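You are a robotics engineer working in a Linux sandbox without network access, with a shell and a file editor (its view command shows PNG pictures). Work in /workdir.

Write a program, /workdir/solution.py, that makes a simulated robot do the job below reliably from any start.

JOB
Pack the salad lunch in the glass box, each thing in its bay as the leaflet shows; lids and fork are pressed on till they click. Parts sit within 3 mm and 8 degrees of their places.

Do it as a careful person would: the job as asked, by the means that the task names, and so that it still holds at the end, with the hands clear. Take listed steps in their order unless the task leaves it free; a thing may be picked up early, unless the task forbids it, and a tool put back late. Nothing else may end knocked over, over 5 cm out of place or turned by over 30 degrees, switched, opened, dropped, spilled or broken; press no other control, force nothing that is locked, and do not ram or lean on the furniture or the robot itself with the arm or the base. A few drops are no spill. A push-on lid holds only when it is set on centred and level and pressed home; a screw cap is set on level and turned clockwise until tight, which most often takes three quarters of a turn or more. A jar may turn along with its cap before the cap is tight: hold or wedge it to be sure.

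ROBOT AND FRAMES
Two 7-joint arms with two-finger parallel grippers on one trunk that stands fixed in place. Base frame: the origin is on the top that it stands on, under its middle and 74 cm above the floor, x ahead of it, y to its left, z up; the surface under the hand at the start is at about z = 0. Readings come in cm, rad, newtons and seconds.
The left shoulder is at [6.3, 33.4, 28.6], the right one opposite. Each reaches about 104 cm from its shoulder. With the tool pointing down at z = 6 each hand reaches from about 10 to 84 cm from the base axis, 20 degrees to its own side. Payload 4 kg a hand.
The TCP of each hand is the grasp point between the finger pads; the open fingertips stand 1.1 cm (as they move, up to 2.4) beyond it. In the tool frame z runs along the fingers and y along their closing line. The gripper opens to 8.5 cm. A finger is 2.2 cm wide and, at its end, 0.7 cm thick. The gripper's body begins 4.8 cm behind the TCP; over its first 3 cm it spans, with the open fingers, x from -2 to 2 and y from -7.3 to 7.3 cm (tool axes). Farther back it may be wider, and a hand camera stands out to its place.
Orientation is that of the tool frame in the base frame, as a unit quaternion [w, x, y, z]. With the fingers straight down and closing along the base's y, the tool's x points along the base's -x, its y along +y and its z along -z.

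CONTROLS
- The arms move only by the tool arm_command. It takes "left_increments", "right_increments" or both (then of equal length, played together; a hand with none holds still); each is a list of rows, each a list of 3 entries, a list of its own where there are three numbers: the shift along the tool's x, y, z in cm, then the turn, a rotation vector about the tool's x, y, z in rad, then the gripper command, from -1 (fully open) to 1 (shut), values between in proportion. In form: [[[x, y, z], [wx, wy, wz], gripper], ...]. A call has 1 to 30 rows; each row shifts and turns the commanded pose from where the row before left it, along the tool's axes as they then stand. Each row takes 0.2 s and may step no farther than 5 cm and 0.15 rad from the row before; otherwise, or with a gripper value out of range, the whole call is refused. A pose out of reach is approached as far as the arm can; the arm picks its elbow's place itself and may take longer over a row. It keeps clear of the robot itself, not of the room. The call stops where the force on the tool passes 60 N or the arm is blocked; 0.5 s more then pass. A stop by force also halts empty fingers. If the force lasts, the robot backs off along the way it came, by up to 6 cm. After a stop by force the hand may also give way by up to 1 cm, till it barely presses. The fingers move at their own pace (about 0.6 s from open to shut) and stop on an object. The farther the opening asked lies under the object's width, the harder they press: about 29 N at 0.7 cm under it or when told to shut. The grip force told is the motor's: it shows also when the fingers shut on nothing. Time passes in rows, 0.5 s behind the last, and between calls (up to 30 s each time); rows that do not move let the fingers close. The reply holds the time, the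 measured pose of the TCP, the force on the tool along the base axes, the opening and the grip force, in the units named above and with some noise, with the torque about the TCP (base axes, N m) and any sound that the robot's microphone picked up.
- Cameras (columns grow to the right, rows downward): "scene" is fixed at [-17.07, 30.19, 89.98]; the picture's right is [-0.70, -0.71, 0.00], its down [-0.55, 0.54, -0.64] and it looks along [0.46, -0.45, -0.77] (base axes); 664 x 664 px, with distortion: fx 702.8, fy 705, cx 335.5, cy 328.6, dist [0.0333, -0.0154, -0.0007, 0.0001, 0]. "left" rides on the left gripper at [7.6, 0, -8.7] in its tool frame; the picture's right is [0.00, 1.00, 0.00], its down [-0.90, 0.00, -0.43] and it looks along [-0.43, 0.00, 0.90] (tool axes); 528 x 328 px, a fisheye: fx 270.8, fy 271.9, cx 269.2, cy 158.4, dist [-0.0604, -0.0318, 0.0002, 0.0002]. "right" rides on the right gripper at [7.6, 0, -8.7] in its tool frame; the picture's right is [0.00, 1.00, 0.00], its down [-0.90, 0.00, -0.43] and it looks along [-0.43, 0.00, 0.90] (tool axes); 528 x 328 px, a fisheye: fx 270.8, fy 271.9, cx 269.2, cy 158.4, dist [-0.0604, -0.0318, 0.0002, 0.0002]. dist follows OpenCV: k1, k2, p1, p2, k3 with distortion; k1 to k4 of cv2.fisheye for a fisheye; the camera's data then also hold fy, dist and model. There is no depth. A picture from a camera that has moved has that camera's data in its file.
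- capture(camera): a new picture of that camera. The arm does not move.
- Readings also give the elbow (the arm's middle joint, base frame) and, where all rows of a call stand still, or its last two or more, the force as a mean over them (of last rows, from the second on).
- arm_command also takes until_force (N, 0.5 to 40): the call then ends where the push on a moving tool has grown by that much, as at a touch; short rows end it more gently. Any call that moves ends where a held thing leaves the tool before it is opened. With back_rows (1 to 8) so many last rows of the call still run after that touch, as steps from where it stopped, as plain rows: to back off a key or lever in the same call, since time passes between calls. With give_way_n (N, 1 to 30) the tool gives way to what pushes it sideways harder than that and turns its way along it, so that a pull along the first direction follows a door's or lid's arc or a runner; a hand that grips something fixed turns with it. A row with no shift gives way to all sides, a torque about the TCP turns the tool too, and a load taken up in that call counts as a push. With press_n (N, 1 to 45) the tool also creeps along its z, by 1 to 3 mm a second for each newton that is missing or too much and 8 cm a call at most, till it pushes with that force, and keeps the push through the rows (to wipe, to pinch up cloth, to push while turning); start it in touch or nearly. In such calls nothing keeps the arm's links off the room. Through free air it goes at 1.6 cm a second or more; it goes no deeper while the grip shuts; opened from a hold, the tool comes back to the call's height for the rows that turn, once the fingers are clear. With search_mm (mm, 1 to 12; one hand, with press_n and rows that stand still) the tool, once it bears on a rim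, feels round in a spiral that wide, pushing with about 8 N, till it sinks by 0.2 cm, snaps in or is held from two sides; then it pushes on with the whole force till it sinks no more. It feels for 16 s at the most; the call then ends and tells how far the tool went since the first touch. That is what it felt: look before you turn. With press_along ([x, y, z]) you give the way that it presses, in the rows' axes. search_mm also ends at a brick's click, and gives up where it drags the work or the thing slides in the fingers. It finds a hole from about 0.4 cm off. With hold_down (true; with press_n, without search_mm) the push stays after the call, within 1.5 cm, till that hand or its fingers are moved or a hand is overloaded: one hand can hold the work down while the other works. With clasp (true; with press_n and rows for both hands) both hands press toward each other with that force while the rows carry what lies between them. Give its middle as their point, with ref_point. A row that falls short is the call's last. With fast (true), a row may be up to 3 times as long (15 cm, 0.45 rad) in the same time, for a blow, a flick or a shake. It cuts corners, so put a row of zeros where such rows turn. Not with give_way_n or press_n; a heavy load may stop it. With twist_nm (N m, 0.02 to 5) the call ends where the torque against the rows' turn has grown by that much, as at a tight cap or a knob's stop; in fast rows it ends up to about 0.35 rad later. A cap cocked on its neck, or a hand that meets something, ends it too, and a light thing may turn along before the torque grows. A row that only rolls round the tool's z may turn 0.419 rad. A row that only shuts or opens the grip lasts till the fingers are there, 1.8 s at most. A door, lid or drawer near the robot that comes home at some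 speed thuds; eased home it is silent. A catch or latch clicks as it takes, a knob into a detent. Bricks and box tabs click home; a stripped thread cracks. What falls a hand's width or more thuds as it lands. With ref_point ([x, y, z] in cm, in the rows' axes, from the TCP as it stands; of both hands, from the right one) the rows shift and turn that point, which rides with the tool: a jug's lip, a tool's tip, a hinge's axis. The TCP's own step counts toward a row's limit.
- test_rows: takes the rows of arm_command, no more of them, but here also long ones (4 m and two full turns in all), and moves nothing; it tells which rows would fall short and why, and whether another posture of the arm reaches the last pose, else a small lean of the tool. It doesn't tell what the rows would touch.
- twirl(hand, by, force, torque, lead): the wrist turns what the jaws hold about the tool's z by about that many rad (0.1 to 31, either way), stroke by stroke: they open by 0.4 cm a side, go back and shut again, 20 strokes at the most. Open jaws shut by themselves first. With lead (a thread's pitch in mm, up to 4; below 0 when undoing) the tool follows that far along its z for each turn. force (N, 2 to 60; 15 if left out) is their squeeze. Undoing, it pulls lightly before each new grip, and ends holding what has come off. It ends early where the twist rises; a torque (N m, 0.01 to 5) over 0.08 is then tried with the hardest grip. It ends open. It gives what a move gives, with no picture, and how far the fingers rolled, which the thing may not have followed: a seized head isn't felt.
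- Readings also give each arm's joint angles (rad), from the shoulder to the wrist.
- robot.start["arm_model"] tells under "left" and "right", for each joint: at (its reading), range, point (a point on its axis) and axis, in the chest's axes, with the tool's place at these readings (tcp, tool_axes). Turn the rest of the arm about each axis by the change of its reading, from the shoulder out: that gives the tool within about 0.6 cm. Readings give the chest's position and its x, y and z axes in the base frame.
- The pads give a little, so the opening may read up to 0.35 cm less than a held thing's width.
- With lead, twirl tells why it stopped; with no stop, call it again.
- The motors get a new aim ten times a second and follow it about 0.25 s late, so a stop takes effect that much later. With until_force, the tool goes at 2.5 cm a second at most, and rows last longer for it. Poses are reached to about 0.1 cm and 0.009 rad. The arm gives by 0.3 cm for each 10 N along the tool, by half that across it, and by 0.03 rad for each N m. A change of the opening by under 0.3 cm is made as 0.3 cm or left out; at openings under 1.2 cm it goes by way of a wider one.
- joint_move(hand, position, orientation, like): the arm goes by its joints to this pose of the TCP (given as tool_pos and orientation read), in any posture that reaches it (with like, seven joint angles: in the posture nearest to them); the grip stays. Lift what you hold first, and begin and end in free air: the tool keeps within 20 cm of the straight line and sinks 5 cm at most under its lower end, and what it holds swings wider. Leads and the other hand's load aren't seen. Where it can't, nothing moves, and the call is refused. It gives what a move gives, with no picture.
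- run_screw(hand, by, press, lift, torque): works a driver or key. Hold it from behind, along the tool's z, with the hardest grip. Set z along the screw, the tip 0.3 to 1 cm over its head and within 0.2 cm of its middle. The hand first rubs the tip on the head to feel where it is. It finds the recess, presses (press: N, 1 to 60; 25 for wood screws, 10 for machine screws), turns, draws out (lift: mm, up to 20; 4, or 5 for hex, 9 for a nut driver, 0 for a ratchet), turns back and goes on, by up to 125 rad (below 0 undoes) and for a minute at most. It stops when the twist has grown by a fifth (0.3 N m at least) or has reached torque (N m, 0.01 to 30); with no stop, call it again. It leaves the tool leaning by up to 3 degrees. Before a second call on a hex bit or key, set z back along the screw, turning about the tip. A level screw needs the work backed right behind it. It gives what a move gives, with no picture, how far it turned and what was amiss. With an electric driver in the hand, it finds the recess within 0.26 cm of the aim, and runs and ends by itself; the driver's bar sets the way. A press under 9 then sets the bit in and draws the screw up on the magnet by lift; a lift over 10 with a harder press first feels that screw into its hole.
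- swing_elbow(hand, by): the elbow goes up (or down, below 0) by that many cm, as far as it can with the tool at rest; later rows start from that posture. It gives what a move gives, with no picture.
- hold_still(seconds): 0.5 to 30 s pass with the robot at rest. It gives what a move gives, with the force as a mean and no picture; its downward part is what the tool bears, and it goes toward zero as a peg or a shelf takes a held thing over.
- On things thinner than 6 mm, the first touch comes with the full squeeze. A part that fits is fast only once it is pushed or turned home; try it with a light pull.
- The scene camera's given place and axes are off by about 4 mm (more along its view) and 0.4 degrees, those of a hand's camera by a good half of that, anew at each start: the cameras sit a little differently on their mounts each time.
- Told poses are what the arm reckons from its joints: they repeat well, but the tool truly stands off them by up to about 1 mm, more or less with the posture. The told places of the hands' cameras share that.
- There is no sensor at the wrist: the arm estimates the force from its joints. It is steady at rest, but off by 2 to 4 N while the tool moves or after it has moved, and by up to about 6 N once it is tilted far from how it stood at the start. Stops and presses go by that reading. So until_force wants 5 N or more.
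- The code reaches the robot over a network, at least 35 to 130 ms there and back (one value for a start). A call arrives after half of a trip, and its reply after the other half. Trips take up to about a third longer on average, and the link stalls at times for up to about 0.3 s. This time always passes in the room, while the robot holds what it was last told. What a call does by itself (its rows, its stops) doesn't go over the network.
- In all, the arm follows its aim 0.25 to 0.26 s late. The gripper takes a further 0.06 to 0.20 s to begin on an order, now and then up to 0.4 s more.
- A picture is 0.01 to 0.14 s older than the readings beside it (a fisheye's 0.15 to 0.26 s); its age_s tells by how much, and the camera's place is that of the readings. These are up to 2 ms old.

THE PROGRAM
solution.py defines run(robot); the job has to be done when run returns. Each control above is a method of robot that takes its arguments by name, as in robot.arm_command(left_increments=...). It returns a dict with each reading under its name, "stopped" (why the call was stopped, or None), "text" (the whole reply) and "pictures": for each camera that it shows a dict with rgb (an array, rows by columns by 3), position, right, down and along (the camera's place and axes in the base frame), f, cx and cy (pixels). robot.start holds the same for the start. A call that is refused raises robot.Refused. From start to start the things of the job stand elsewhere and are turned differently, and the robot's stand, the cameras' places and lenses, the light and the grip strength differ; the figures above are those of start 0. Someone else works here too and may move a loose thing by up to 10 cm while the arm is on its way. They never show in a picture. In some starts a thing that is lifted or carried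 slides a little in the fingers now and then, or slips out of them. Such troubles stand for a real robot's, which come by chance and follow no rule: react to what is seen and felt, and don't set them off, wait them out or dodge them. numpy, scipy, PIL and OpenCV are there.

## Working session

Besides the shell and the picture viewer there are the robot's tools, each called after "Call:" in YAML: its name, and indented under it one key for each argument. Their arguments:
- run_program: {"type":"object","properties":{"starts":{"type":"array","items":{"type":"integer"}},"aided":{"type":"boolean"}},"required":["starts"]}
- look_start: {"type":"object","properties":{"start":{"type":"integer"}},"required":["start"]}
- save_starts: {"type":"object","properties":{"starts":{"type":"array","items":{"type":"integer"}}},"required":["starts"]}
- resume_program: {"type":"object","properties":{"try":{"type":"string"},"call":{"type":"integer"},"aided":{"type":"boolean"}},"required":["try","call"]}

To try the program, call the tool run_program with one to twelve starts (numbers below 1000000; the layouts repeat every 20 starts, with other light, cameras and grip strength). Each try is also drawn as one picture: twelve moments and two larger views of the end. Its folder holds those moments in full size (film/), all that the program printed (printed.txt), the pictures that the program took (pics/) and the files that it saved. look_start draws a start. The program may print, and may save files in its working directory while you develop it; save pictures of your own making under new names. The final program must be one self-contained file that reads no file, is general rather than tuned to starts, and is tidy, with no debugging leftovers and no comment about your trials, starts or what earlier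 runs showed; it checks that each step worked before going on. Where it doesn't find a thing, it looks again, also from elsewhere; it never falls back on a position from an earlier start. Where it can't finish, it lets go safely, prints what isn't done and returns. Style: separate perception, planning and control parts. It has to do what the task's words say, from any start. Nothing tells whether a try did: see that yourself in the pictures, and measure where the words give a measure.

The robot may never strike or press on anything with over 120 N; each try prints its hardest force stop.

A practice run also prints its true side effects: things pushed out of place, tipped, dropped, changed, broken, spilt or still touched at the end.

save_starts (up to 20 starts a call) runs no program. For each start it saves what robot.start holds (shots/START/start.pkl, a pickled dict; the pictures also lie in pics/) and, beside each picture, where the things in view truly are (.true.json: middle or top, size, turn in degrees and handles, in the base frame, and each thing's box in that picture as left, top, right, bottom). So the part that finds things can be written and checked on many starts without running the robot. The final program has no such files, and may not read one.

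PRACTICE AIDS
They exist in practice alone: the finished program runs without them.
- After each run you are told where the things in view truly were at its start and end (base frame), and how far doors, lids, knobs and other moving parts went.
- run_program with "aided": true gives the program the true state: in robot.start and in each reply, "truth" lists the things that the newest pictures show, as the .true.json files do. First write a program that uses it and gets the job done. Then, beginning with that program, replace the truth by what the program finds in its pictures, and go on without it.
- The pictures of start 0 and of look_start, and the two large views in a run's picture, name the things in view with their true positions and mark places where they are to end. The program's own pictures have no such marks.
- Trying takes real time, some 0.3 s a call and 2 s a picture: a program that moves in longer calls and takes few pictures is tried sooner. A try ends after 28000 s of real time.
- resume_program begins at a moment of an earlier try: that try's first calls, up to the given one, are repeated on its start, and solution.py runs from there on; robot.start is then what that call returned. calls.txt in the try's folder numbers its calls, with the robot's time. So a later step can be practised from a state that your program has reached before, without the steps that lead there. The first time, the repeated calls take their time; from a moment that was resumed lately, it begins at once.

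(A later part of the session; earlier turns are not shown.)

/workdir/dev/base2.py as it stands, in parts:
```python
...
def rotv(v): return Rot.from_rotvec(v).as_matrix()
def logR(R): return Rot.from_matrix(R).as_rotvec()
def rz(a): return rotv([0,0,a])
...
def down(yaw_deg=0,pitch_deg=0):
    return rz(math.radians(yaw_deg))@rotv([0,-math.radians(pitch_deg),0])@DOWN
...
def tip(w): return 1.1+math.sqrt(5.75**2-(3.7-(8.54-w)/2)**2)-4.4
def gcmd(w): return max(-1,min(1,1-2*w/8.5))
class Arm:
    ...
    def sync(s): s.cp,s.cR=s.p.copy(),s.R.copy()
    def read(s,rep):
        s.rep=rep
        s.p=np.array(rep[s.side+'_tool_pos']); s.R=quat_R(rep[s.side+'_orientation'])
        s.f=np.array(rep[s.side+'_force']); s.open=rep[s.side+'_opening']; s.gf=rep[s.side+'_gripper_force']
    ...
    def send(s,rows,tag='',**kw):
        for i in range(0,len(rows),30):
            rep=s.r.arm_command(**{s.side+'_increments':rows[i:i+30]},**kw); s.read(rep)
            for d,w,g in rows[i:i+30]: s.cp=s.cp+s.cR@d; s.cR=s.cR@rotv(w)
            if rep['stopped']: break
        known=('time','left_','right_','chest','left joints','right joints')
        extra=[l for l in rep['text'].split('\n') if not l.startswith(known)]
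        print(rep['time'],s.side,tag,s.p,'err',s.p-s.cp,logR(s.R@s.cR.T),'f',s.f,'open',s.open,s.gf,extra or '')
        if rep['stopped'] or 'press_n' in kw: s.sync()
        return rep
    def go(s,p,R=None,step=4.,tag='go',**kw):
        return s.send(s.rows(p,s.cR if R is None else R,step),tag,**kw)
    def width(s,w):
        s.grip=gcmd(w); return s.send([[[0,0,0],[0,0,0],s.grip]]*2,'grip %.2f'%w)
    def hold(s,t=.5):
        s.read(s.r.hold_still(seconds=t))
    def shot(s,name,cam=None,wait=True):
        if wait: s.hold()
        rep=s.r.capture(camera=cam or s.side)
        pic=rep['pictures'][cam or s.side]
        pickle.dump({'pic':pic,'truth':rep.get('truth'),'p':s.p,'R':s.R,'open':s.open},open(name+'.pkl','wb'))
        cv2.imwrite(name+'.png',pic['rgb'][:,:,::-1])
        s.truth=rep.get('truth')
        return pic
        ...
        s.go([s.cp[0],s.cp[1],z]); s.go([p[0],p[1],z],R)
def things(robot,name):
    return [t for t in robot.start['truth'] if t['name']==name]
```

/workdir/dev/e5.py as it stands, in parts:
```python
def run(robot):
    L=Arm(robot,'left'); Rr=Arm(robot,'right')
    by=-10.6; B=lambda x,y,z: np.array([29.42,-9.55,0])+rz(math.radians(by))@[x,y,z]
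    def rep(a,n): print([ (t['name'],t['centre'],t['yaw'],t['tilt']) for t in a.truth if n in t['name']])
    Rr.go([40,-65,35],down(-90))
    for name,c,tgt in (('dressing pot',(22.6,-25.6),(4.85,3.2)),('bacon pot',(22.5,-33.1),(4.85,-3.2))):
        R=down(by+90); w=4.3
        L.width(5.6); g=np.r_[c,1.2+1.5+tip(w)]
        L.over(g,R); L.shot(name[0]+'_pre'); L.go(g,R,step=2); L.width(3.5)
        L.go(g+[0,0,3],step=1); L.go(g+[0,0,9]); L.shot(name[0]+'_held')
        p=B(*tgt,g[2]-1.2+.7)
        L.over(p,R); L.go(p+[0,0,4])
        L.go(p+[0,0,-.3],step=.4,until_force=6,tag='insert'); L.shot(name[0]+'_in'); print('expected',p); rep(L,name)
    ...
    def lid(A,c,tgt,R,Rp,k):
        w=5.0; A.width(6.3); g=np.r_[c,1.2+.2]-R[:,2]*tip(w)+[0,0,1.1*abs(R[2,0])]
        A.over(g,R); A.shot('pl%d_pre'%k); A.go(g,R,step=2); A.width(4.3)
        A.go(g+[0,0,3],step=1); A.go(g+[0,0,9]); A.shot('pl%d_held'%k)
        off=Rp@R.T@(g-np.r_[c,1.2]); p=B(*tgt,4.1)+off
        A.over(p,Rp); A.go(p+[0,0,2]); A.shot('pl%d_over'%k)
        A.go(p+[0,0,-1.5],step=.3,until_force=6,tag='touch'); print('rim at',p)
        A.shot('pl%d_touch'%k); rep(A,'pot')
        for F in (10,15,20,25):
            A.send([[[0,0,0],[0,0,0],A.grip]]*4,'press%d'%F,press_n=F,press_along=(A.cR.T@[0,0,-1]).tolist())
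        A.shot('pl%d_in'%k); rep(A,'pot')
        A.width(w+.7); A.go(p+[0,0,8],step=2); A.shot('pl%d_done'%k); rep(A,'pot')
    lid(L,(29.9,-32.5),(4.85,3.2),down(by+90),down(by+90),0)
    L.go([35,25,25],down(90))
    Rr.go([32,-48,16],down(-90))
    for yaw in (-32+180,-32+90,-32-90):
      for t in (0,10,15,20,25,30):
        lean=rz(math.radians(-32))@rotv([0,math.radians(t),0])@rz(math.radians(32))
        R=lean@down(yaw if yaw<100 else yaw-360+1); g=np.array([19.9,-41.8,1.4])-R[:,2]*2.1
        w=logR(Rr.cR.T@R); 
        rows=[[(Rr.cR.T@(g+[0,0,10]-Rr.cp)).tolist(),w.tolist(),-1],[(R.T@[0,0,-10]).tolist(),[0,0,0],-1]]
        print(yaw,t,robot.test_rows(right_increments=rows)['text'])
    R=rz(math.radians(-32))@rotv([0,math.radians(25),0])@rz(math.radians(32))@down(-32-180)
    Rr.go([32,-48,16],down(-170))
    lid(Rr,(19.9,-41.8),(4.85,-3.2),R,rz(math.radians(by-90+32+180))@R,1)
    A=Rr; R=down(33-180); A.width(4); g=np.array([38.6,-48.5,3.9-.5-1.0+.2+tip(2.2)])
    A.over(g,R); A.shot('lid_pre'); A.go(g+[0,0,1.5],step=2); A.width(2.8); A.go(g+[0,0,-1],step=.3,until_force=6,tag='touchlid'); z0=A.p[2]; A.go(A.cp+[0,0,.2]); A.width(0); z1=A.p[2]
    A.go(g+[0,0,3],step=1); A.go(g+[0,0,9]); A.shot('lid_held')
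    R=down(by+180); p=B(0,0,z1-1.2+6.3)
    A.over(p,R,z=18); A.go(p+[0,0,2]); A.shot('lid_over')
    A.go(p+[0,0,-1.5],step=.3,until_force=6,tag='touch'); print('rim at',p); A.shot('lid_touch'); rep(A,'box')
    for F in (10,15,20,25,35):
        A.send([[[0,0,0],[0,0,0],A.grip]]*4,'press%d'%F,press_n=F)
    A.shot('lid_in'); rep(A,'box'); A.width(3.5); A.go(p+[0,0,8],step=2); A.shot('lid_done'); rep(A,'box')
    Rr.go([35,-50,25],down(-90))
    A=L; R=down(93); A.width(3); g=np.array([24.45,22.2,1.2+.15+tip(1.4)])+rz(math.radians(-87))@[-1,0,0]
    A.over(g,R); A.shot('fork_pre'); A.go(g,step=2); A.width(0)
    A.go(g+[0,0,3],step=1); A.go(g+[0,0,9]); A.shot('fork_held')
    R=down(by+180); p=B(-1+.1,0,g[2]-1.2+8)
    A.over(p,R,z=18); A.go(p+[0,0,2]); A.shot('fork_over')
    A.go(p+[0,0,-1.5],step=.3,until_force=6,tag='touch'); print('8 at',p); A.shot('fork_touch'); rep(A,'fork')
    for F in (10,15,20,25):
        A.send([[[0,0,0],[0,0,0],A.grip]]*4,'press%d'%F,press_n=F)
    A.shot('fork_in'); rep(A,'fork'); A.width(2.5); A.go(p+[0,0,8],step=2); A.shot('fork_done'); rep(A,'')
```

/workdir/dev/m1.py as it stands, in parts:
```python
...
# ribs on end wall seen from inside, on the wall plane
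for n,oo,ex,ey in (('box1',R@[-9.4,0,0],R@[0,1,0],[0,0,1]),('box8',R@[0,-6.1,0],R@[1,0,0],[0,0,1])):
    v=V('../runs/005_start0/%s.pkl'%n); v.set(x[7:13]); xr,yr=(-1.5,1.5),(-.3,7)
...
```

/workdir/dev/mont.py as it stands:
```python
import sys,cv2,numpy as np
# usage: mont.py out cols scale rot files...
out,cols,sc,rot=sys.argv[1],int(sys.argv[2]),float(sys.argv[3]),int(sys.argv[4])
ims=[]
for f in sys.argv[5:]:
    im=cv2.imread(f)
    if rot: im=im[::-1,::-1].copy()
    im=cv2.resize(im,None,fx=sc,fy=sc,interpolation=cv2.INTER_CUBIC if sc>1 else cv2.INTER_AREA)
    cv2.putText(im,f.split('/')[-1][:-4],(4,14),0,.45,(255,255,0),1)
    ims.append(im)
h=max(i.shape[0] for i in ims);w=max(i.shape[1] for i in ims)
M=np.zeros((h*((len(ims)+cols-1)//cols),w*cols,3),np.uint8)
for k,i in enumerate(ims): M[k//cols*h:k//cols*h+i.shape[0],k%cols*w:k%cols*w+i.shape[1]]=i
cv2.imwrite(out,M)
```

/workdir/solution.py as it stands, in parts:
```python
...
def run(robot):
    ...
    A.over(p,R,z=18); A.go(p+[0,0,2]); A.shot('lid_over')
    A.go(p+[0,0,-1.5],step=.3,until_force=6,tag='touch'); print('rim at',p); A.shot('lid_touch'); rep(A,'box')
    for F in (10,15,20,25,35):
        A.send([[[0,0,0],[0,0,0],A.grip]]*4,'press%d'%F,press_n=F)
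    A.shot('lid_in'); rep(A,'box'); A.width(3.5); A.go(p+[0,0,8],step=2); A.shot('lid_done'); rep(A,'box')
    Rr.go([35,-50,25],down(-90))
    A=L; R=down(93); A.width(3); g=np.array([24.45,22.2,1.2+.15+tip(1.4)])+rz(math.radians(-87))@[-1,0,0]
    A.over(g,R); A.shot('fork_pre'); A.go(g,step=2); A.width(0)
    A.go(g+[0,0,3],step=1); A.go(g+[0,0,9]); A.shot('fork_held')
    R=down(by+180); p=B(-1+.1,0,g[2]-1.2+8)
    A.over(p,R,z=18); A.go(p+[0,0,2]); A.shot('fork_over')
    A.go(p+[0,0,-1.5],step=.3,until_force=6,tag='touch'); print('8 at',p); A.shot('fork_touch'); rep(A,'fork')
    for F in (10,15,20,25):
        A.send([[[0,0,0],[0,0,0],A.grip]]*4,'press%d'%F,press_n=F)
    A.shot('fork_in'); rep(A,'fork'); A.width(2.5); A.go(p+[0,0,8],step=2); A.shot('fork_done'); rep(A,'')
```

```bash
cd /workdir/dev; python3 - <<'E'
s=open('base2.py').read()
s=s.replace("extra=[l for l in rep['text'].split('\\n') if not l.startswith(known)]","extra=[l[:150] for l in rep['text'].split('\\n') if not l.startswith(known+('stops so',))]")
s=s.replace("        if rep['stopped'] or 'press_n' in kw: s.sync()\n","        if 'out of reach' in rep['text']: raise RuntimeError('short')\n        if rep['stopped'] or 'press_n' in kw: s.sync()\n")
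s=s.replace("def things(","""    def jump(s,p,R,psi=0):
        q=ik(s.side,np.array(p,float),R,psi); x,y,z,w=Rot.from_matrix(R).as_quat()
        rep=s.r.joint_move(hand=s.side,position=[float(a) for a in p],orientation=[w,x,y,z],like=q.tolist()); s.read(rep)
        s.cp,s.cR=np.array(p,float),R
        print(rep['time'],s.side,'jump',s.p,'err',s.p-s.cp,logR(s.R@s.cR.T),'q',q,'dq',np.array(rep[s.side+'_joint angles'])-q,[l[:150] for l in rep['text'].split('\\n') if not l.startswith(('time','left_','right_','chest','stops so'))])
    def over(s,p,R,z=16):
        s.go(s.cp+[0,0,max(0,z-s.cp[2])]); s.jump([p[0],p[1],z],R)
def ry(a): return rotv([0,a,0])
def ik(side,p,R,psi=0):
    sg=1 if side=='left' else -1
    S=np.array([6,33*sg,28.6]); W=p-30.95*R[:,2]; d=np.linalg.norm(W-S); u=(W-S)/d
    a=(42.1**2-31.4**2+d*d)/(2*d); h=math.sqrt(max(0,42.1**2-a*a))
    up=np.array([0,0,1.])-u[2]*u; up/=np.linalg.norm(up)
    E=S+a*u+h*(math.cos(psi)*up+math.sin(psi)*np.cross(u,up))
    e=(E-S)/42.1; fwd=np.sign(e[:2]@u[:2])
    a1=math.atan2(fwd*e[1],fwd*e[0]); a2=fwd*math.acos(e[2]); M=rz(a1)@ry(a2)
    f=M.T@(W-E); a3=math.atan2(f[1],f[0]); a4=math.atan2(math.hypot(f[0],f[1]),f[2]); M=M@rz(a3)@ry(a4)
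    t=M.T@R[:,2]; a5=math.atan2(t[1],t[0]); a6=math.acos(t[2]); M=M@rz(a5)@ry(a6)
    x=-M.T@R[:,0]; a7=math.atan2(x[1],x[0])
    return np.array([-sg*a1,a2,sg*a3,a4,sg*a5,a6,sg*a7])
def things(""")
open('base2.py','w').write(s)
s=open('e5.py').read()
s=s.replace("Rr.go([40,-65,35],down(-90))","Rr.jump([16,-63,30],down(110))")
s=s.replace("L.go([35,25,25],down(90))","L.over([16,63],down(-110),30)")
i=s.index("    Rr.go([32,-48,16],down(-90))"); j=s.index("    R=rz(math.radians(-32))@rotv([0,math.radians(25),0])")
s=s[:i]+s[j:]
s=s.replace("    Rr.go([32,-48,16],down(-170))\n","")
s=s.replace("Rr.go([35,-50,25],down(-90))","Rr.over([16,-63],down(110),30)")
s=s.replace("A=L; R=down(93)","A=L; R=rotv([0,0,math.radians(3)])@rotv([0,0,0])@down(90)").replace("@[-1,0,0]","@[1,0,0]").replace("B(-1+.1,","B(1+.1,")
s=s.replace("g=np.array([24.45,22.2,1.2+.15+tip(1.4)])","R=rz(math.radians(3))@rotv([math.radians(0),0,0])@down(90); R=down(93,-20); g=np.array([24.45,22.2,1.2+.15+.38])-R[:,2]*tip(1.4)")
s=s.replace("R=down(by+180); p=B(1+.1,0,g[2]-1.2+8)","off=g-[24.45,22.2,1.2]; dR=rz(math.radians(by+87)); R=dR@R; p=B(.1,0,8)+dR@off")
s=s.replace("A.send([[[0,0,0],[0,0,0],A.grip]]*4,'press%d'%F,press_n=F)","A.send([[[0,0,0],[0,0,0],A.grip]]*4,'press%d'%F,press_n=F,press_along=(A.cR.T@[0,0,-1]).tolist())")
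open('e5.py','w').write(s)
E
cat base2.py e5.py > ../solution.py
```

```text
(no output)
```

Call:
resume_program:
  try: "runs/006_start0"
  call: 120
  aided: true

```text
start 0: the program crashed; ended at 361 s after 144 calls; force stops 0; side effects: none; picture: runs/008_start0/film.png
truly, at the start (base frame, cm): glass lunch box middle [29.4, -9.6, 3.2], turned 170.0 degrees; long divider middle [34.8, 28.0, 3.6], turned 1.0 degrees; short divider middle [34.9, 22.7, 3.6], turned 1.0 degrees; short divider middle [34.9, 17.4, 3.6], turned 1.0 degrees; lettuce chunk middle [37.0, 7.8, 3.1], turned 16.0 degrees; boiled egg half middle [29.4, 4.4, 2.3], turned 101.0 degrees; dressing pot middle [22.6, -25.6, 2.9], turned -91.0 degrees; bacon pot middle [22.5, -33.1, 2.9], turned -91.0 degrees; pot lid middle [19.9, -41.8, 1.8], turned -26.0 degrees; pot lid middle [29.9, -32.5, 1.8], turned 86.0 degrees; lunch box lid middle [38.6, -48.5, 2.6], turned -147.0 degrees; travel fork middle [24.5, 22.2, 1.7], turned -87.0 degrees; lunch leaflet middle [58.3, -11.8, 13.3], turned -89.0 degrees; prep board middle [31.3, -37.7, 0.6], turned -91.0 degrees; prep board middle [32.9, 17.5, 1.1], turned -89.0 degrees
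truly, at the end (base frame, cm): glass lunch box middle [29.4, -9.6, 3.2], turned 169.0 degrees; long divider middle [29.5, -9.6, 3.1], turned -101.0 degrees; short divider middle [24.7, -8.6, 3.1], turned -10.0 degrees; lettuce chunk middle [25.2, -5.6, 2.6], turned -10.0 degrees; dressing pot middle [34.9, -7.4, 2.4], turned -91.0 degrees; pot lid middle [25.5, -33.6, 1.8], turned 85.0 degrees; lunch box lid middle [29.5, -9.6, 7.1], turned 170.0 degrees; travel fork middle [24.4, 22.2, 1.7], turned -87.0 degrees; prep board middle [32.9, 17.5, 1.1], turned -89.0 degrees; prep board middle [31.3, -37.7, 0.6], turned -91.0 degrees
7  9.21] err [0. 0. 0.] [0. 0. 0.] f [-2.1 -4.7 17.9] open 2.41 28.5 
335.0 right press25 [29.46 -9.57  9.21] err [0. 0. 0.] [0. 0. 0.] f [-2.8 -5.3 22.8] open 2.41 28.5 
336.4 right press35 [29.47 -9.57  9.04] err [ 0.01  0.   -0.17] [ 0.002 -0.004 -0.002] f [-4.5 -7.2 32.3] open 2.41 29.0 
[('glass lunch box', [29.5, -9.6, 3.2], 169.0, 0), ('lunch box lid', [29.5, -9.6, 7.1], 169.0, 0)]
339.6 right grip 3.50 [29.47 -9.59  9.02] err [ 0.   -0.02 -0.02] [0.    0.002 0.   ] f [-0.1 -1.6 -0.4] open 3.52 0.1 
341.2 right go [29.38 -9.51 16.54] err [-0.04  0.04 -1.25] [ 0.002 -0.     0.   ] f [ 0.4 -1.7 -1.6] open 3.52 0.0 
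[('glass lunch box', [29.4, -9.6, 3.2], 169.0, 0), ('lunch box lid', [29.5, -9.6, 7.1], 170.0, 0)]
344.0 right go [29.39 -9.42 28.74] err [-0.03  0.13 -1.26] [ 0.002 -0.     0.   ] f [ 1.  -1.1  0. ] open 3.52 0.0 
349.8 right jump [ 16.03 -63.02  30.04] err [ 0.03 -0.02  0.04] [-0.001 -0.002  0.006] q [-1.249  0.042 -0.     1.843  0.     1.256  0.027] dq [ 0.156 -0.005  0.169  0.004 -0.009  0.002  0.02 ] []
351.3 left grip 3.00 [15.99 62.98 30.01] err [-0.01 -0.02  0.01] [-0.002 -0.001 -0.004] f [ 1.  -0.5 -0.2] open 2.96 0.0 
352.1 left go [15.99 62.98 30.01] err [-0.01 -0.02  0.01] [-0.002 -0.001 -0.004] f [ 1.  -0.4 -0.2] open 2.96 0.0 
358.4 left jump [24.49 22.04 16.03] err [0.031 0.002 0.03 ] [0.002 0.004 0.   ] q [ 0.022 -0.006  0.     2.531 -0.578  0.674  1.963] dq [-0.43   0.011 -0.421 -0.014  0.011  0.008 -0.005] []
361.1 left go [24.48 22.03 14.95] err [ 0.021 -0.008 10.919] [0.    0.005 0.001] f [-2.6  0.1  0.8] open 2.96 0.1 ['left hand out of reach, approached as far as the arm can: row 1 (row 1: joint 4 at its end (1 is at the shoulder); short by 0.9 cm and 0.0 rad)']
Traceback (most recent call last):
  File "solution.py", line 120, in run
    A.over(g,R); A.shot('fork_pre'); A.go(g,step=2); A.width(0)
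                                     ~~~~^^^^^^^^^^
  File "solution.py", line 42, in go
    return s.send(s.rows(p,s.cR if R is None else R,step),tag,**kw)
           ~~~~~~^^^^^^^^^^^^^^^^^^^^^^^^^^^^^^^^^^^^^^^^^^^^^^^^^^
  File "solution.py", line 38, in send
    if 'out of reach' in rep['text']: raise RuntimeError('short')
                                      ^^^^^^^^^^^^^^^^^^^^^^^^^^^
RuntimeError: short
```

```bash
cd /workdir; D=runs/008_start0; grep -E "jump|touch|press|^\[|rim|insert|grip" $D/printed.txt | sed "s/the force on the tool changed.*//; s/err \[[^]]*\] \[[^]]*\]//" | cut -c1-230 | sed -n '1,75p'; python3 dev/mont.py pics/a.png 3 1 1 $D/b_pre.png $D/b_held.png $D/pl0_pre.png $D/pl0_held.png $D/pl0_done.png $D/pl1_pre.png $D/pl1_over.png $D/lid_over.png $D/lid_done.png
```

```text
163.2 right jump [ 15.98 -63.01  29.99]  q [-1.249  0.042 -0.     1.843  0.     1.256  0.027] dq [ 0.149 -0.002  0.161  0.002 -0.007  0.006  0.011] []
164.4 left grip 5.60 [ 24.1  -11.8   11.98]  f [ 0.2  1.5 -0.3] open 5.64 0.1 
167.6 left jump [ 22.59 -25.71  16.01]  q [ 1.295  0.832  0.     1.062 -0.     1.247  0.461] dq [ 0.009  0.004  0.023 -0.01  -0.019  0.01   0.007] []
172.5 left grip 3.50 [ 22.67 -25.62   4.94]  f [ 0.7 -0.3  0.6] open 4.28 27.7 
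179.0 left jump [34.77 -7.28 16.05]  q [ 0.951  0.579  0.     1.559 -0.     1.003  0.805] dq [-0.026 -0.001 -0.035 -0.     0.023  0.002 -0.02 ] []
183.1 left insert [34.79 -7.32  4.43]  f [0.8 0.5 3. ] open 4.28 28.3 ["stopped in row 11 (left hand): 
[('dressing pot', [34.8, -7.3, 2.4], -90.0, 0)]
185.6 left grip 5.00 [34.79 -7.32  4.42]  f [0.8 0.5 2.5] open 5.04 0.0 
[('dressing pot', [34.8, -7.3, 2.4], -90.0, 0)]
189.6 left grip 5.60 [34.77 -7.29 12.41]  f [-0.8 -0.2  0.4] open 5.64 0.1 
193.8 left jump [ 22.48 -33.08  15.94]  q [ 1.326  1.064 -0.     0.574  0.     1.504  0.43 ] dq [-0.005  0.001 -0.014 -0.002  0.012  0.002 -0.006] []
198.8 left grip 3.50 [ 22.51 -33.12   4.88]  f [ 1.8 -0.8  1.1] open 4.28 27.6 
206.1 left jump [ 33.6  -13.54  16.01]  q [ 1.036  0.675 -0.     1.377  0.     1.09   0.72 ] dq [-0.027  0.    -0.042 -0.002  0.03   0.003 -0.022] []
210.2 left insert [ 33.62 -13.66   4.38]  f [-0.4  0.7  1.1] open 4.28 28.1 ["stopped in row 11 (left hand): 
[('bacon pot', [33.6, -13.7, 2.4], -91.0, 0)]
212.8 left grip 5.00 [ 33.57 -13.58   4.39]  f [0.6 0.1 2. ] open 5.04 0.0 
[('bacon pot', [33.6, -13.6, 2.4], -91.0, 0)]
216.9 left grip 6.30 [ 33.53 -13.49  12.39]  f [-0.1  0.1  0.2] open 6.36 0.1 
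221.1 left jump [ 29.94 -32.49  15.97]  q [ 1.221  1.145 -0.     0.395  0.     1.601  0.535] dq [-0.008  0.003 -0.035 -0.006  0.033  0.005 -0.008] []
225.7 left grip 4.30 [ 29.73 -32.79   4.4 ]  f [-3.3 -1.1 11.8] open 4.45 2.4 
234.1 left jump [34.74 -7.34 16.01]  q [ 0.951  0.579  0.     1.559 -0.     1.003  0.805] dq [-0.022 -0.001 -0.031  0.003  0.023 -0.003 -0.016] []
239.5 left touch [34.79 -7.33  4.88]  f [ 1.1 -0.1  0.2] open 4.32 0.0 
rim at [34.776 -7.297  6.416]
[('dressing pot', [34.8, -7.3, 2.4], -90.0, 0), ('bacon pot', [33.6, -13.6, 2.4], -91.0, 0), ('pot lid', [19.9, -41.8, 1.8], -26.0, 0), ('pot lid', [25.5, -33.6, 1.8], 85.0, 0)]
242.2 left press10 [34.78 -7.34  4.07]  f [-1.7  2.9  3.9] open 4.32 0.0 
243.7 left press15 [34.82 -7.37  3.96]  f [-5.   5.9 14.5] open 4.32 0.0 
245.2 left press20 [34.82 -7.39  3.91]  f [-5.4  6.8 19.3] open 4.36 0.3 
246.6 left press25 [34.83 -7.42  3.88]  f [-6.7  8.8 24.5] open 4.36 0.4 
[('dressing pot', [34.9, -7.4, 2.4], -91.0, 0), ('bacon pot', [33.6, -13.6, 2.4], -91.0, 0), ('pot lid', [19.9, -41.8, 1.8], -26.0, 0), ('pot lid', [25.5, -33.6, 1.8], 85.0, 0)]
249.1 left grip 5.70 [34.36 -7.33  3.76]  f [-10.6  10.6  26.9] open 5.4 0.1 
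[('dressing pot', [34.9, -7.4, 2.4], -91.0, 0), ('bacon pot', [33.6, -13.6, 2.4], -91.0, 0), ('pot lid', [19.9, -41.8, 1.8], -26.0, 0), ('pot lid', [25.5, -33.6, 1.8], 85.0, 0)]
260.1 left jump [15.97 62.98 30.  ]  q [-1.249  0.042 -0.     1.843  0.     1.256  0.027] dq [ 0.188 -0.005  0.204  0.005 -0.01   0.004  0.022] []
261.3 right grip 6.30 [ 15.98 -63.01  29.98]  f [ 0.5 -0.4  0.1] open 6.32 0.1 
264.3 right jump [ 20.6  -42.21  15.95]  q [-0.562  0.277  0.     2.218  0.002  1.084  0.002] dq [-0.003 -0.001 -0.005  0.002  0.003  0.    -0.004] []
269.1 right grip 4.30 [ 20.68 -42.23   3.75]  f [-0.3 -2.1  1.9] open 4.91 22.3 
277.8 right jump [ 33.76 -12.67  15.97]  q [0.832 0.531 0.    1.765 0.238 1.232 0.43 ] dq [-0.022  0.003 -0.026 -0.004  0.008  0.007 -0.009] []
283.2 right touch [ 33.74 -12.69   6.  ]  f [-0.5  1.   2.1] open 4.91 22.6 ["stopped in row 12 (right hand): 
rim at [ 33.763 -12.708   6.683]
[('dressing pot', [34.9, -7.4, 2.4], -91.0, 0), ('bacon pot', [33.6, -13.5, 2.4], -91.0, 0), ('pot lid', [33.6, -13.5, 4.0], 86.0, 0), ('pot lid', [25.5, -33.6, 1.8], 85.0, 0)]
285.9 right press10 [ 33.77 -12.66   5.97]  f [-1.5  0.1 11.2] open 4.91 22.3 
287.4 right press15 [ 33.78 -12.65   5.96]  f [-1.   0.7 15.9] open 4.91 22.4 
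288.8 right press20 [ 33.83 -12.63   5.81]  f [-1.2  1.1 18.1] open 4.91 23.3 
290.2 right press25 [ 33.8  -12.61   5.2 ]  f [-1.2  0.1 17.1] open 4.91 22.9 ['heard: snap']
[('dressing pot', [34.9, -7.4, 2.4], -91.0, 0), ('bacon pot', [33.7, -13.5, 2.4], -91.0, 0), ('pot lid', [33.7, -13.5, 3.8], 85.0, 0), ('pot lid', [25.5, -33.6, 1.8], 85.0, 0)]
293.2 right grip 5.70 [ 33.82 -12.59   5.23]  f [0.1 0.6 0.2] open 5.76 0.0 
[('dressing pot', [34.9, -7.4, 2.4], -91.0, 0), ('bacon pot', [33.7, -13.5, 2.4], -91.0, 0), ('pot lid', [33.7, -13.5, 3.9], 85.0, 0), ('pot lid', [25.5, -33.6, 1.8], 85.0, 0)]
297.6 right grip 4.00 [ 33.76 -12.8   13.95]  f [ 0.9 -0.6 -1.3] open 4.04 0.0 
302.4 right jump [ 38.62 -48.48  16.04]  q [-0.444  0.321  0.     2.008 -0.     0.812  1.02 ] dq [ 0.008 -0.003  0.01   0.001 -0.003  0.001  0.008] []
306.8 right grip 2.80 [ 38.6  -48.52   6.53]  f [ 0.1 -2.2  1. ] open 2.76 0.0 
309.5 right touchlid [ 38.65 -48.5    4.51]  f [ 0.9 -2.9  0.9] open 2.76 0.0 ["stopped in row 9 (right hand): 
311.5 right grip 0.00 [ 38.62 -48.47   4.69]  f [ 0.9 -2.2 -1. ] open 2.41 29.0 
322.8 right jump [29.42 -9.57 17.97]  q [ 0.786  0.228  0.     2.061 -0.     0.853 -0.971] dq [-0.015  0.001 -0.009 -0.002 -0.002  0.004  0.009] []
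327.9 right touch [29.43 -9.61  9.33]  f [ 0.1 -1.5  1.1] open 2.41 28.4 ["stopped in row 11 (right hand): 
rim at [29.42 -9.55  9.79]
[('glass lunch box', [29.5, -9.6, 3.2], 169.0, 0), ('lunch box lid', [29.4, -9.6, 7.2], 170.0, 0)]
330.7 right press10 [29.46 -9.58  9.31]  f [-0.9 -3.2 10.2] open 2.41 29.2 
332.1 right press15 [29.46 -9.57  9.21]  f [-1.3 -4.1 12.9] open 2.41 28.2 ['heard: snap']
333.5 right press20 [29.46 -9.57  9.21]  f [-2.1 -4.7 17.9] open 2.41 28.5 
335.0 right press25 [29.46 -9.57  9.21]  f [-2.8 -5.3 22.8] open 2.41 28.5 
336.4 right press35 [29.47 -9.57  9.04]  f [-4.5 -7.2 32.3] open 2.41 29.0 
[('glass lunch box', [29.5, -9.6, 3.2], 169.0, 0), ('lunch box lid', [29.5, -9.6, 7.1], 169.0, 0)]
339.6 right grip 3.50 [29.47 -9.59  9.02]  f [-0.1 -1.6 -0.4] open 3.52 0.1 
[('glass lunch box', [29.4, -9.6, 3.2], 169.0, 0), ('lunch box lid', [29.5, -9.6, 7.1], 170.0, 0)]
349.8 right jump [ 16.03 -63.02  30.04]  q [-1.249  0.042 -0.     1.843  0.     1.256  0.027] dq [ 0.156 -0.005  0.169  0.004 -0.009  0.002  0.02 ] []
351.3 left grip 3.00 [15.99 62.98 30.01]  f [ 1.  -0.5 -0.2] open 2.96 0.0 
358.4 left jump [24.49 22.04 16.03]  q [ 0.022 -0.006  0.     2.531 -0.578  0.674  1.963] dq [-0.43   0.011 -0.421 -0.014  0.011  0.008 -0.005] []
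```

View /workdir/pics/a.png

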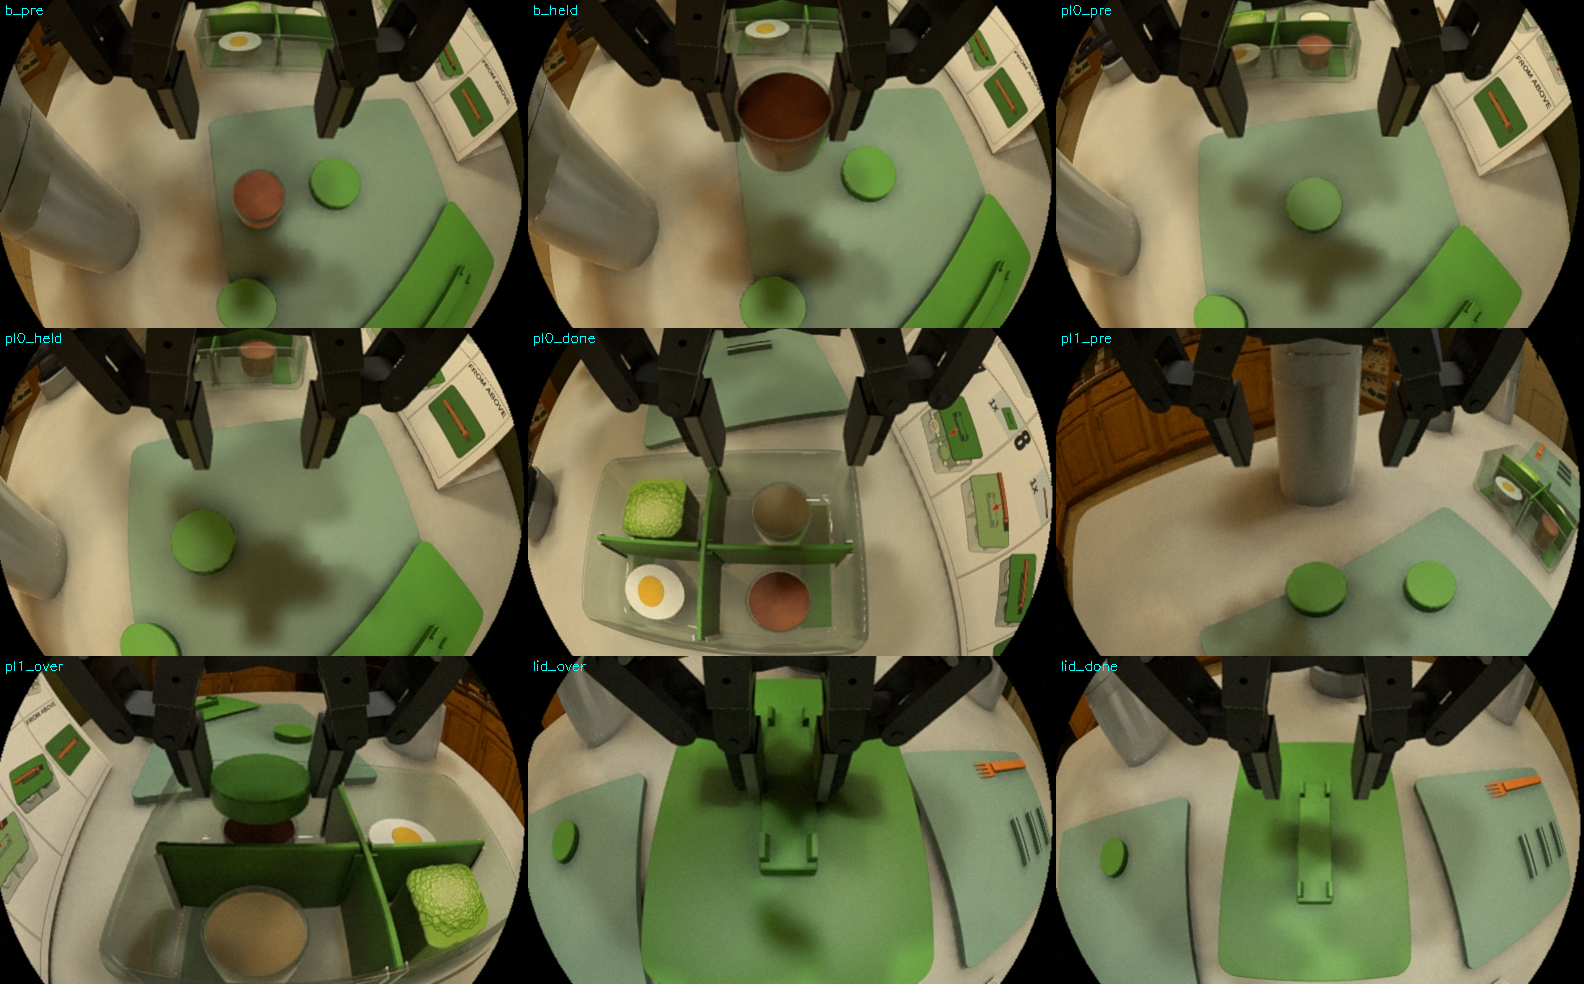

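```bash
cd /workdir/dev; tail -6 ../runs/008_start0/calls.txt; cat > e6.py <<'E'
def run(robot):
    L=Arm(robot,'left'); Rr=Arm(robot,'right')
    by=-10.4; B=lambda x,y,z: np.array([29.47,-9.58,0])+rz(math.radians(by))@[x,y,z]
    def rep(a,n): print([ (t['name'],t['centre'],t['yaw'],t['tilt']) for t in a.truth if n in t['name']])
    L.jump([16,63,30],down(-110))
    A=Rr; A.width(3); R=down(93); g=np.array([24.45,22.2,1.2+.15+tip(1.4)])
    A.over(g,R); A.shot('fork_pre'); A.go(g+[0,0,2],step=2); A.shot('fork_pre2'); A.go(g,until_force=7); A.width(0)
    A.go(g+[0,0,3],step=1); A.go(g+[0,0,9]); A.shot('fork_held')
    R=down(by+180); p=B(.1,0,g[2]-1.2+7.7)
    A.over(p,R,z=18); A.go(p+[0,0,2]); A.shot('fork_over')
    A.go(p+[0,0,-1.5],step=.3,until_force=6,tag='touch'); print('7.7 at',p); A.shot('fork_touch'); rep(A,'fork')
    for F in (8,12,16,20,25):
        A.send([[[0,0,0],[0,0,0],A.grip]]*4,'press%d'%F,press_n=F)
    A.shot('fork_in'); rep(A,'fork'); A.width(2.5); A.go(p+[0,0,8],step=2); A.width(8.5); A.shot('fork_done'); rep(A,'')
    A.jump(B(-3,0,16),down(by+90,-20)); A.shot('fork_done2')
    A.jump(B(0,4,14),down(by+90,20)); A.shot('fork_done3')
E
cat base2.py e6.py > ../solution.py
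```

```text
259 351.3 s arm_command
260 352.1 s arm_command
261 358.4 s joint_move
262 359.6 s hold_still
263 359.7 s capture
264 361.1 s arm_command
```

Call:
resume_program:
  try: "runs/008_start0"
  call: 260
  aided: true

```text
start 0: the program ran to its end; ended at 415 s after 41 calls; force stops 0; side effects: none; picture: runs/009_start0/film.png
truly, at the start (base frame, cm): glass lunch box middle [29.4, -9.6, 3.2], turned 170.0 degrees; long divider middle [34.8, 28.0, 3.6], turned 1.0 degrees; short divider middle [34.9, 22.7, 3.6], turned 1.0 degrees; short divider middle [34.9, 17.4, 3.6], turned 1.0 degrees; lettuce chunk middle [37.0, 7.8, 3.1], turned 16.0 degrees; boiled egg half middle [29.4, 4.4, 2.3], turned 101.0 degrees; dressing pot middle [22.6, -25.6, 2.9], turned -91.0 degrees; bacon pot middle [22.5, -33.1, 2.9], turned -91.0 degrees; pot lid middle [19.9, -41.8, 1.8], turned -26.0 degrees; pot lid middle [29.9, -32.5, 1.8], turned 86.0 degrees; lunch box lid middle [38.6, -48.5, 2.6], turned -147.0 degrees; travel fork middle [24.5, 22.2, 1.7], turned -87.0 degrees; lunch leaflet middle [58.3, -11.8, 13.3], turned -89.0 degrees; prep board middle [31.3, -37.7, 0.6], turned -91.0 degrees; prep board middle [32.9, 17.5, 1.1], turned -89.0 degrees
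truly, at the end (base frame, cm): glass lunch box middle [29.5, -9.6, 3.2], turned 169.0 degrees; long divider middle [29.5, -9.6, 3.1], turned -101.0 degrees; short divider middle [34.3, -10.5, 3.1], turned -11.0 degrees; short divider middle [24.7, -8.6, 3.1], turned -10.0 degrees; lettuce chunk middle [25.3, -5.6, 2.6], turned -10.0 degrees; boiled egg half middle [24.2, -11.8, 1.8], turned -11.0 degrees; dressing pot middle [34.9, -7.4, 2.4], turned -91.0 degrees; bacon pot middle [33.7, -13.5, 2.4], turned -91.0 degrees; pot lid middle [25.5, -33.6, 1.8], turned 85.0 degrees; lunch box lid middle [29.5, -9.6, 7.1], turned 170.0 degrees; travel fork middle [29.5, -9.6, 8.2], turned -10.0 degrees; prep board middle [32.9, 17.5, 1.1], turned -89.0 degrees; lunch leaflet middle [58.3, -11.8, 13.3], turned -89.0 degrees; prep board middle [31.3, -37.7, 0.6], turned -91.0 degrees
29.53 -9.64 12.28] err [-0.038 -0.042 -0.019] [-0.002 -0.002  0.001] f [ 1.8 -2.2  0.8] open 1.4 28.5 
386.7 right touch [29.52 -9.57 10.37] err [-0.048  0.028  1.571] [-0.    -0.002 -0.001] f [ 1.1 -0.8  1.5] open 1.4 28.6 ["stopped in row 9 (right hand): the force on the tool changed by as much as was asked; the commanded pose now lies on the row's line, as far along as t"]
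7.7 at [29.568 -9.598 10.299]
[('travel fork', [29.5, -9.6, 8.3], -10.0, 0)]
389.4 right press8 [29.53 -9.56 10.36] err [ 0.01  0.01 -0.01] [0. 0. 0.] f [ 0.2 -1.5  6.6] open 1.4 28.9 
390.8 right press12 [29.53 -9.55 10.35] err [ 0.    0.01 -0.01] [0. 0. 0.] f [-0.3 -2.3 11.5] open 1.4 28.9 
392.3 right press16 [29.53 -9.54 10.34] err [ 0.    0.01 -0.01] [0. 0. 0.] f [-1.  -2.9 16.4] open 1.4 28.2 
393.7 right press20 [29.49 -9.61 10.26] err [-0.04 -0.07 -0.08] [0.    0.002 0.   ] f [-2.6 -1.9 18.8] open 1.4 28.6 ['heard: snap']
395.2 right press25 [29.5  -9.61 10.26] err [0.01 0.   0.  ] [0. 0. 0.] f [-3.7 -2.6 23.7] open 1.4 29.2 
[('travel fork', [29.5, -9.6, 8.2], -10.0, 0)]
398.1 right grip 2.50 [29.5  -9.61 10.26] err [0. 0. 0.] [0. 0. 0.] f [ 1.8 -0.4  0.8] open 2.48 0.1 
399.8 right go [29.56 -9.62 17.41] err [-0.008 -0.022 -0.889] [ 0.002 -0.002 -0.   ] f [-0.4 -2.3 -0.6] open 2.48 0.1 
401.4 right grip 8.50 [29.57 -9.61 17.37] err [ 0.002 -0.012 -0.929] [0. 0. 0.] f [-0.5 -2.3 -0.2] open 8.52 0.1 
[('glass lunch box', [29.5, -9.6, 3.2], 169.0, 0), ('long divider', [29.5, -9.6, 3.1], -101.0, 0), ('short divider', [34.3, -10.5, 3.1], -11.0, 0), ('short divider', [24.7, -8.6, 3.1], -10.0, 0), ('lettuce chunk', [25.3, -5.6, 2.6], -10.0, 0), ('boiled egg half', [24.2, -11.8, 1.8], -11.0, 0), ('dressing pot', [34.9, -7.4, 2.4], -91.0, 0), ('bacon pot', [33.7, -13.5, 2.4], -91.0, 0), ('pot lid', [33.7, -13.5, 3.9], 85.0, 0), ('pot lid', [25.5, -33.6, 1.8], 85.0, 0), ('lunch box lid', [29.5, -9.6, 7.1], 170.0, 0), ('travel fork', [29.5, -9.6, 8.2], -10.0, 0), ('lunch leaflet', [58.3, -11.8, 13.3], -89.0, 0), ('prep board', [32.9, 17.5, 1.1], -89.0, 0), ('prep board', [31.3, -37.7, 0.6], -91.0, 0)]
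408.8 right jump [26.52 -9.03 16.  ] err [0.001 0.008 0.   ] [-0.002 -0.003 -0.   ] q [ 0.993  0.446 -0.     1.879  0.146  1.145 -2.827] dq [ 0.016 -0.003  0.023 -0.001 -0.006  0.002  0.008] []
413.8 right jump [30.19 -5.72 14.01] err [-0.002 -0.074  0.01 ] [ 0.002  0.    -0.001] q [ 0.65   0.258 -0.     2.302 -0.646  0.393 -1.825] dq [-0.025 -0.003 -0.021  0.002  0.005 -0.002  0.001] []
```

```bash
cd /workdir/dev; cat > e7.py <<'E'
def run(robot):
    L=Arm(robot,'left'); Rr=Arm(robot,'right')
    Rr.jump([16,-63,30],down(110))
    def g(ws):
        rows=[[[0,0,0],[0,0,0],gcmd(w)] for w in ws]; t=L.rep['time']
        rep=robot.arm_command(left_increments=rows); L.read(rep); L.grip=rows[-1][2]
        a=(L.open,L.gf); dt=rep['time']-t; L.hold()
        print('G',ws,round(dt,1),a,(L.open,L.gf),rep['stopped'],L.rep['stopped'])
    for c,yaw,z in (((37,7.8),106,5.6),((29.4,4.4),191,4.7)):
        L.width(6.7); R=down(yaw); L.over(c,R); L.go([c[0],c[1],z],until_force=8)
        for seq in ([[5.2]],[[5.4]],[[5.3]],[[5.0]],[[5.7],[5.4]],[[5.7],[5.4],[5.1]],[[5.8],[5.2]],[[6.0],[5.2]],[[6.3,5.9,5.55,5.2]],[[5.7,5.7],[5.4,5.4]],[[5.2,5.2]],[[5.2]*5]):
            for ws in seq: g(ws)
            g([6.7]); print('G')
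    L.over([16,63],down(-110),30)
    def test(A,p,R):
        w=logR(A.cR.T@R); rows=[[(A.cR.T@(p-A.cp)).tolist(),w.tolist(),gcmd(6)]]
        t=robot.test_rows(**{A.side+'_increments':rows})['text']
        return 'Y' if 'every row' in t else 'y' if 'another posture' in t else '.'
    Rr.width(6); L.width(6)
    for A in (Rr,L):
      for xy in ((8.1,-23.4),(-0.4,-22.3),(13.6,-25),(18.1,-34.6),(8.4,-16.3),(18.1,-18.5)):
        az=math.degrees(math.atan2(xy[1]+33,xy[0]-6)); out=[]
        for rel in (180,0,90):
            s=''
            for t in (0,10,20,30,40):
                lean=rz(math.radians(az))@rotv([0,math.radians(t),0])@rz(math.radians(-az))
                R=lean@down(az+rel); s+=test(A,np.r_[xy,.5]-R[:,2]*2.1,R)
            out.append(s)
        print('T',A.side,xy,round(math.hypot(xy[0]-6,xy[1]+33),1),out)
E
cat base2.py e7.py > ../solution.py
```

```text
(no output)
```

Call:
run_program:
  starts: [0]

```text
start 0: the program ran to its end; ended at 208 s after 313 calls; force stops 0; side effects: none; picture: runs/010_start0/film.png
truly, at the start (base frame, cm): glass lunch box middle [29.4, -9.6, 3.2], turned 170.0 degrees; long divider middle [34.8, 28.0, 3.6], turned 1.0 degrees; short divider middle [34.9, 22.7, 3.6], turned 1.0 degrees; short divider middle [34.9, 17.4, 3.6], turned 1.0 degrees; lettuce chunk middle [37.0, 7.8, 3.1], turned 16.0 degrees; boiled egg half middle [29.4, 4.4, 2.3], turned 101.0 degrees; dressing pot middle [22.6, -25.6, 2.9], turned -91.0 degrees; bacon pot middle [22.5, -33.1, 2.9], turned -91.0 degrees; pot lid middle [19.9, -41.8, 1.8], turned -26.0 degrees; pot lid middle [29.9, -32.5, 1.8], turned 86.0 degrees; lunch box lid middle [38.6, -48.5, 2.6], turned -147.0 degrees; travel fork middle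 [24.5, 22.2, 1.7], turned -87.0 degrees; lunch leaflet middle [58.3, -11.8, 13.3], turned -89.0 degrees; prep board middle [31.3, -37.7, 0.6], turned -91.0 degrees; prep board middle [32.9, 17.5, 1.1], turned -89.0 degrees
truly, at the end (base frame, cm): glass lunch box middle [29.4, -9.6, 3.2], turned 170.0 degrees; long divider middle [34.8, 28.0, 3.6], turned 1.0 degrees; short divider middle [34.9, 22.7, 3.6], turned 1.0 degrees; short divider middle [34.9, 17.4, 3.6], turned 1.0 degrees; lettuce chunk middle [38.3, 12.6, 3.1], turned 13.0 degrees; boiled egg half middle [29.4, 4.4, 2.3], turned 101.0 degrees; dressing pot middle [22.6, -25.6, 2.9], turned -91.0 degrees; bacon pot middle [22.5, -33.1, 2.9], turned -91.0 degrees; pot lid middle [19.9, -41.8, 1.8], turned -26.0 degrees; pot lid middle [29.9, -32.5, 1.8], turned 86.0 degrees; lunch box lid middle [38.6, -48.5, 2.6], turned -147.0 degrees; travel fork middle [24.5, 22.2, 1.7], turned -87.0 degrees; prep board middle [31.3, -37.7, 0.6], turned -91.0 degrees
, 0.0) (6.72, 0.1) None None
G
G [5.3] 1.1 (5.49, 1.5) (5.49, 2.2) None None
G [6.7] 1.1 (6.72, 0.1) (6.72, 0.0) None None
G
G [5.0] 1.0 (5.43, 10.9) (5.43, 10.9) None None
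G [6.7] 1.0 (6.72, 0.0) (6.72, 0.0) None None
G
G [5.7] 1.0 (5.72, 0.1) (5.72, 0.0) None None
G [5.4] 1.4 (5.49, 0.7) (5.49, 1.0) None None
G [6.7] 1.0 (6.76, 0.0) (6.76, 0.0) None None
G
G [5.7] 1.0 (5.76, 0.1) (5.76, 0.0) None None
G [5.4] 1.3 (5.49, 0.4) (5.49, 0.4) None None
G [5.1] 1.1 (5.43, 9.3) (5.43, 9.9) None None
G [6.7] 1.0 (6.72, 0.1) (6.72, 0.1) None None
G
G [5.8] 1.0 (5.84, 0.1) (5.84, 0.2) None None
G [5.2] 1.1 (5.49, 4.3) (5.49, 4.5) None None
G [6.7] 1.3 (6.68, 0.2) (6.68, 0.0) None None
G
G [6.0] 1.0 (6.01, 0.0) (6.01, 0.2) None None
G [5.2] 1.0 (5.49, 5.3) (5.49, 5.6) None None
G [6.7] 1.1 (6.76, 0.1) (6.76, 0.1) None None
G
G [6.3, 5.9, 5.55, 5.2] 1.6 (5.49, 7.5) (5.49, 7.0) None None
G [6.7] 1.0 (6.76, 0.0) (6.76, 0.1) None None
G
G [5.7, 5.7] 1.2 (5.76, 0.1) (5.76, 0.2) None None
G [5.4, 5.4] 1.1 (5.49, 0.5) (5.49, 0.5) None None
G [6.7] 1.0 (6.76, 0.0) (6.76, 0.1) None None
G
G [5.2, 5.2] 1.2 (5.49, 5.2) (5.49, 5.5) None None
G [6.7] 1.0 (6.76, 0.1) (6.76, 0.1) None None
G
G [5.2, 5.2, 5.2, 5.2, 5.2] 2.3 (5.43, 7.0) (5.43, 6.5) None None
G [6.7] 1.0 (6.76, 0.0) (6.76, 0.1) None None
G
173.7 left go [29.37  4.38 30.  ] err [-0.03 -0.02  0.  ] [-0.004 -0.004  0.004] f [ 1.7 -1.   1.2] open 6.76 0.1 
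179.8 left jump [15.94 62.99 29.98] err [-0.06 -0.01 -0.02] [ 0.001 -0.004 -0.001] q [-1.249  0.042 -0.     1.843  0.     1.256  0.027] dq [ 0.134 -0.007  0.148  0.005 -0.009  0.001  0.018] []
181.2 right grip 6.00 [ 15.99 -62.99  29.97] err [-0.01  0.01 -0.03] [ 0.003  0.    -0.004] f [ 1.4 -1.6 -0.8] open 6.04 0.0 
182.4 left grip 6.00 [15.97 62.99 29.98] err [-0.03 -0.01 -0.02] [ 0.001 -0.004 -0.001] f [ 1.6 -1.7  1.6] open 6.04 0.0 
T right (8.1, -23.4) 9.8 ['...yy', '...yy', '...yy']
T right (-0.4, -22.3) 12.5 ['..yyy', '..yyy', '..yyy']
T right (13.6, -25) 11.0 ['...yY', '...yy', '...yy']
T right (18.1, -34.6) 12.2 ['..YYY', '..YYY', '..YYY']
T right (8.4, -16.3) 16.9 ['..yyy', '..yyy', '..yyy']
T right (18.1, -18.5) 18.9 ['.yyYY', '.yyyy', '.yyYY']
T left (8.1, -23.4) 9.8 ['.yyyy', '...yy', '..yyy']
T left (-0.4, -22.3) 12.5 ['yyyyy', '.yyyy', 'yyyyy']
T left (13.6, -25) 11.0 ['yyyyy', '..yyy', '.yyyy']
T left (18.1, -34.6) 12.2 ['YYY..', '..y..', '.YY..']
T left (8.4, -16.3) 16.9 ['yyyyy', 'yyyyy', 'yyyyy']
T left (18.1, -18.5) 18.9 ['yyyYY', 'yyyyy', 'Yyyyy']
```

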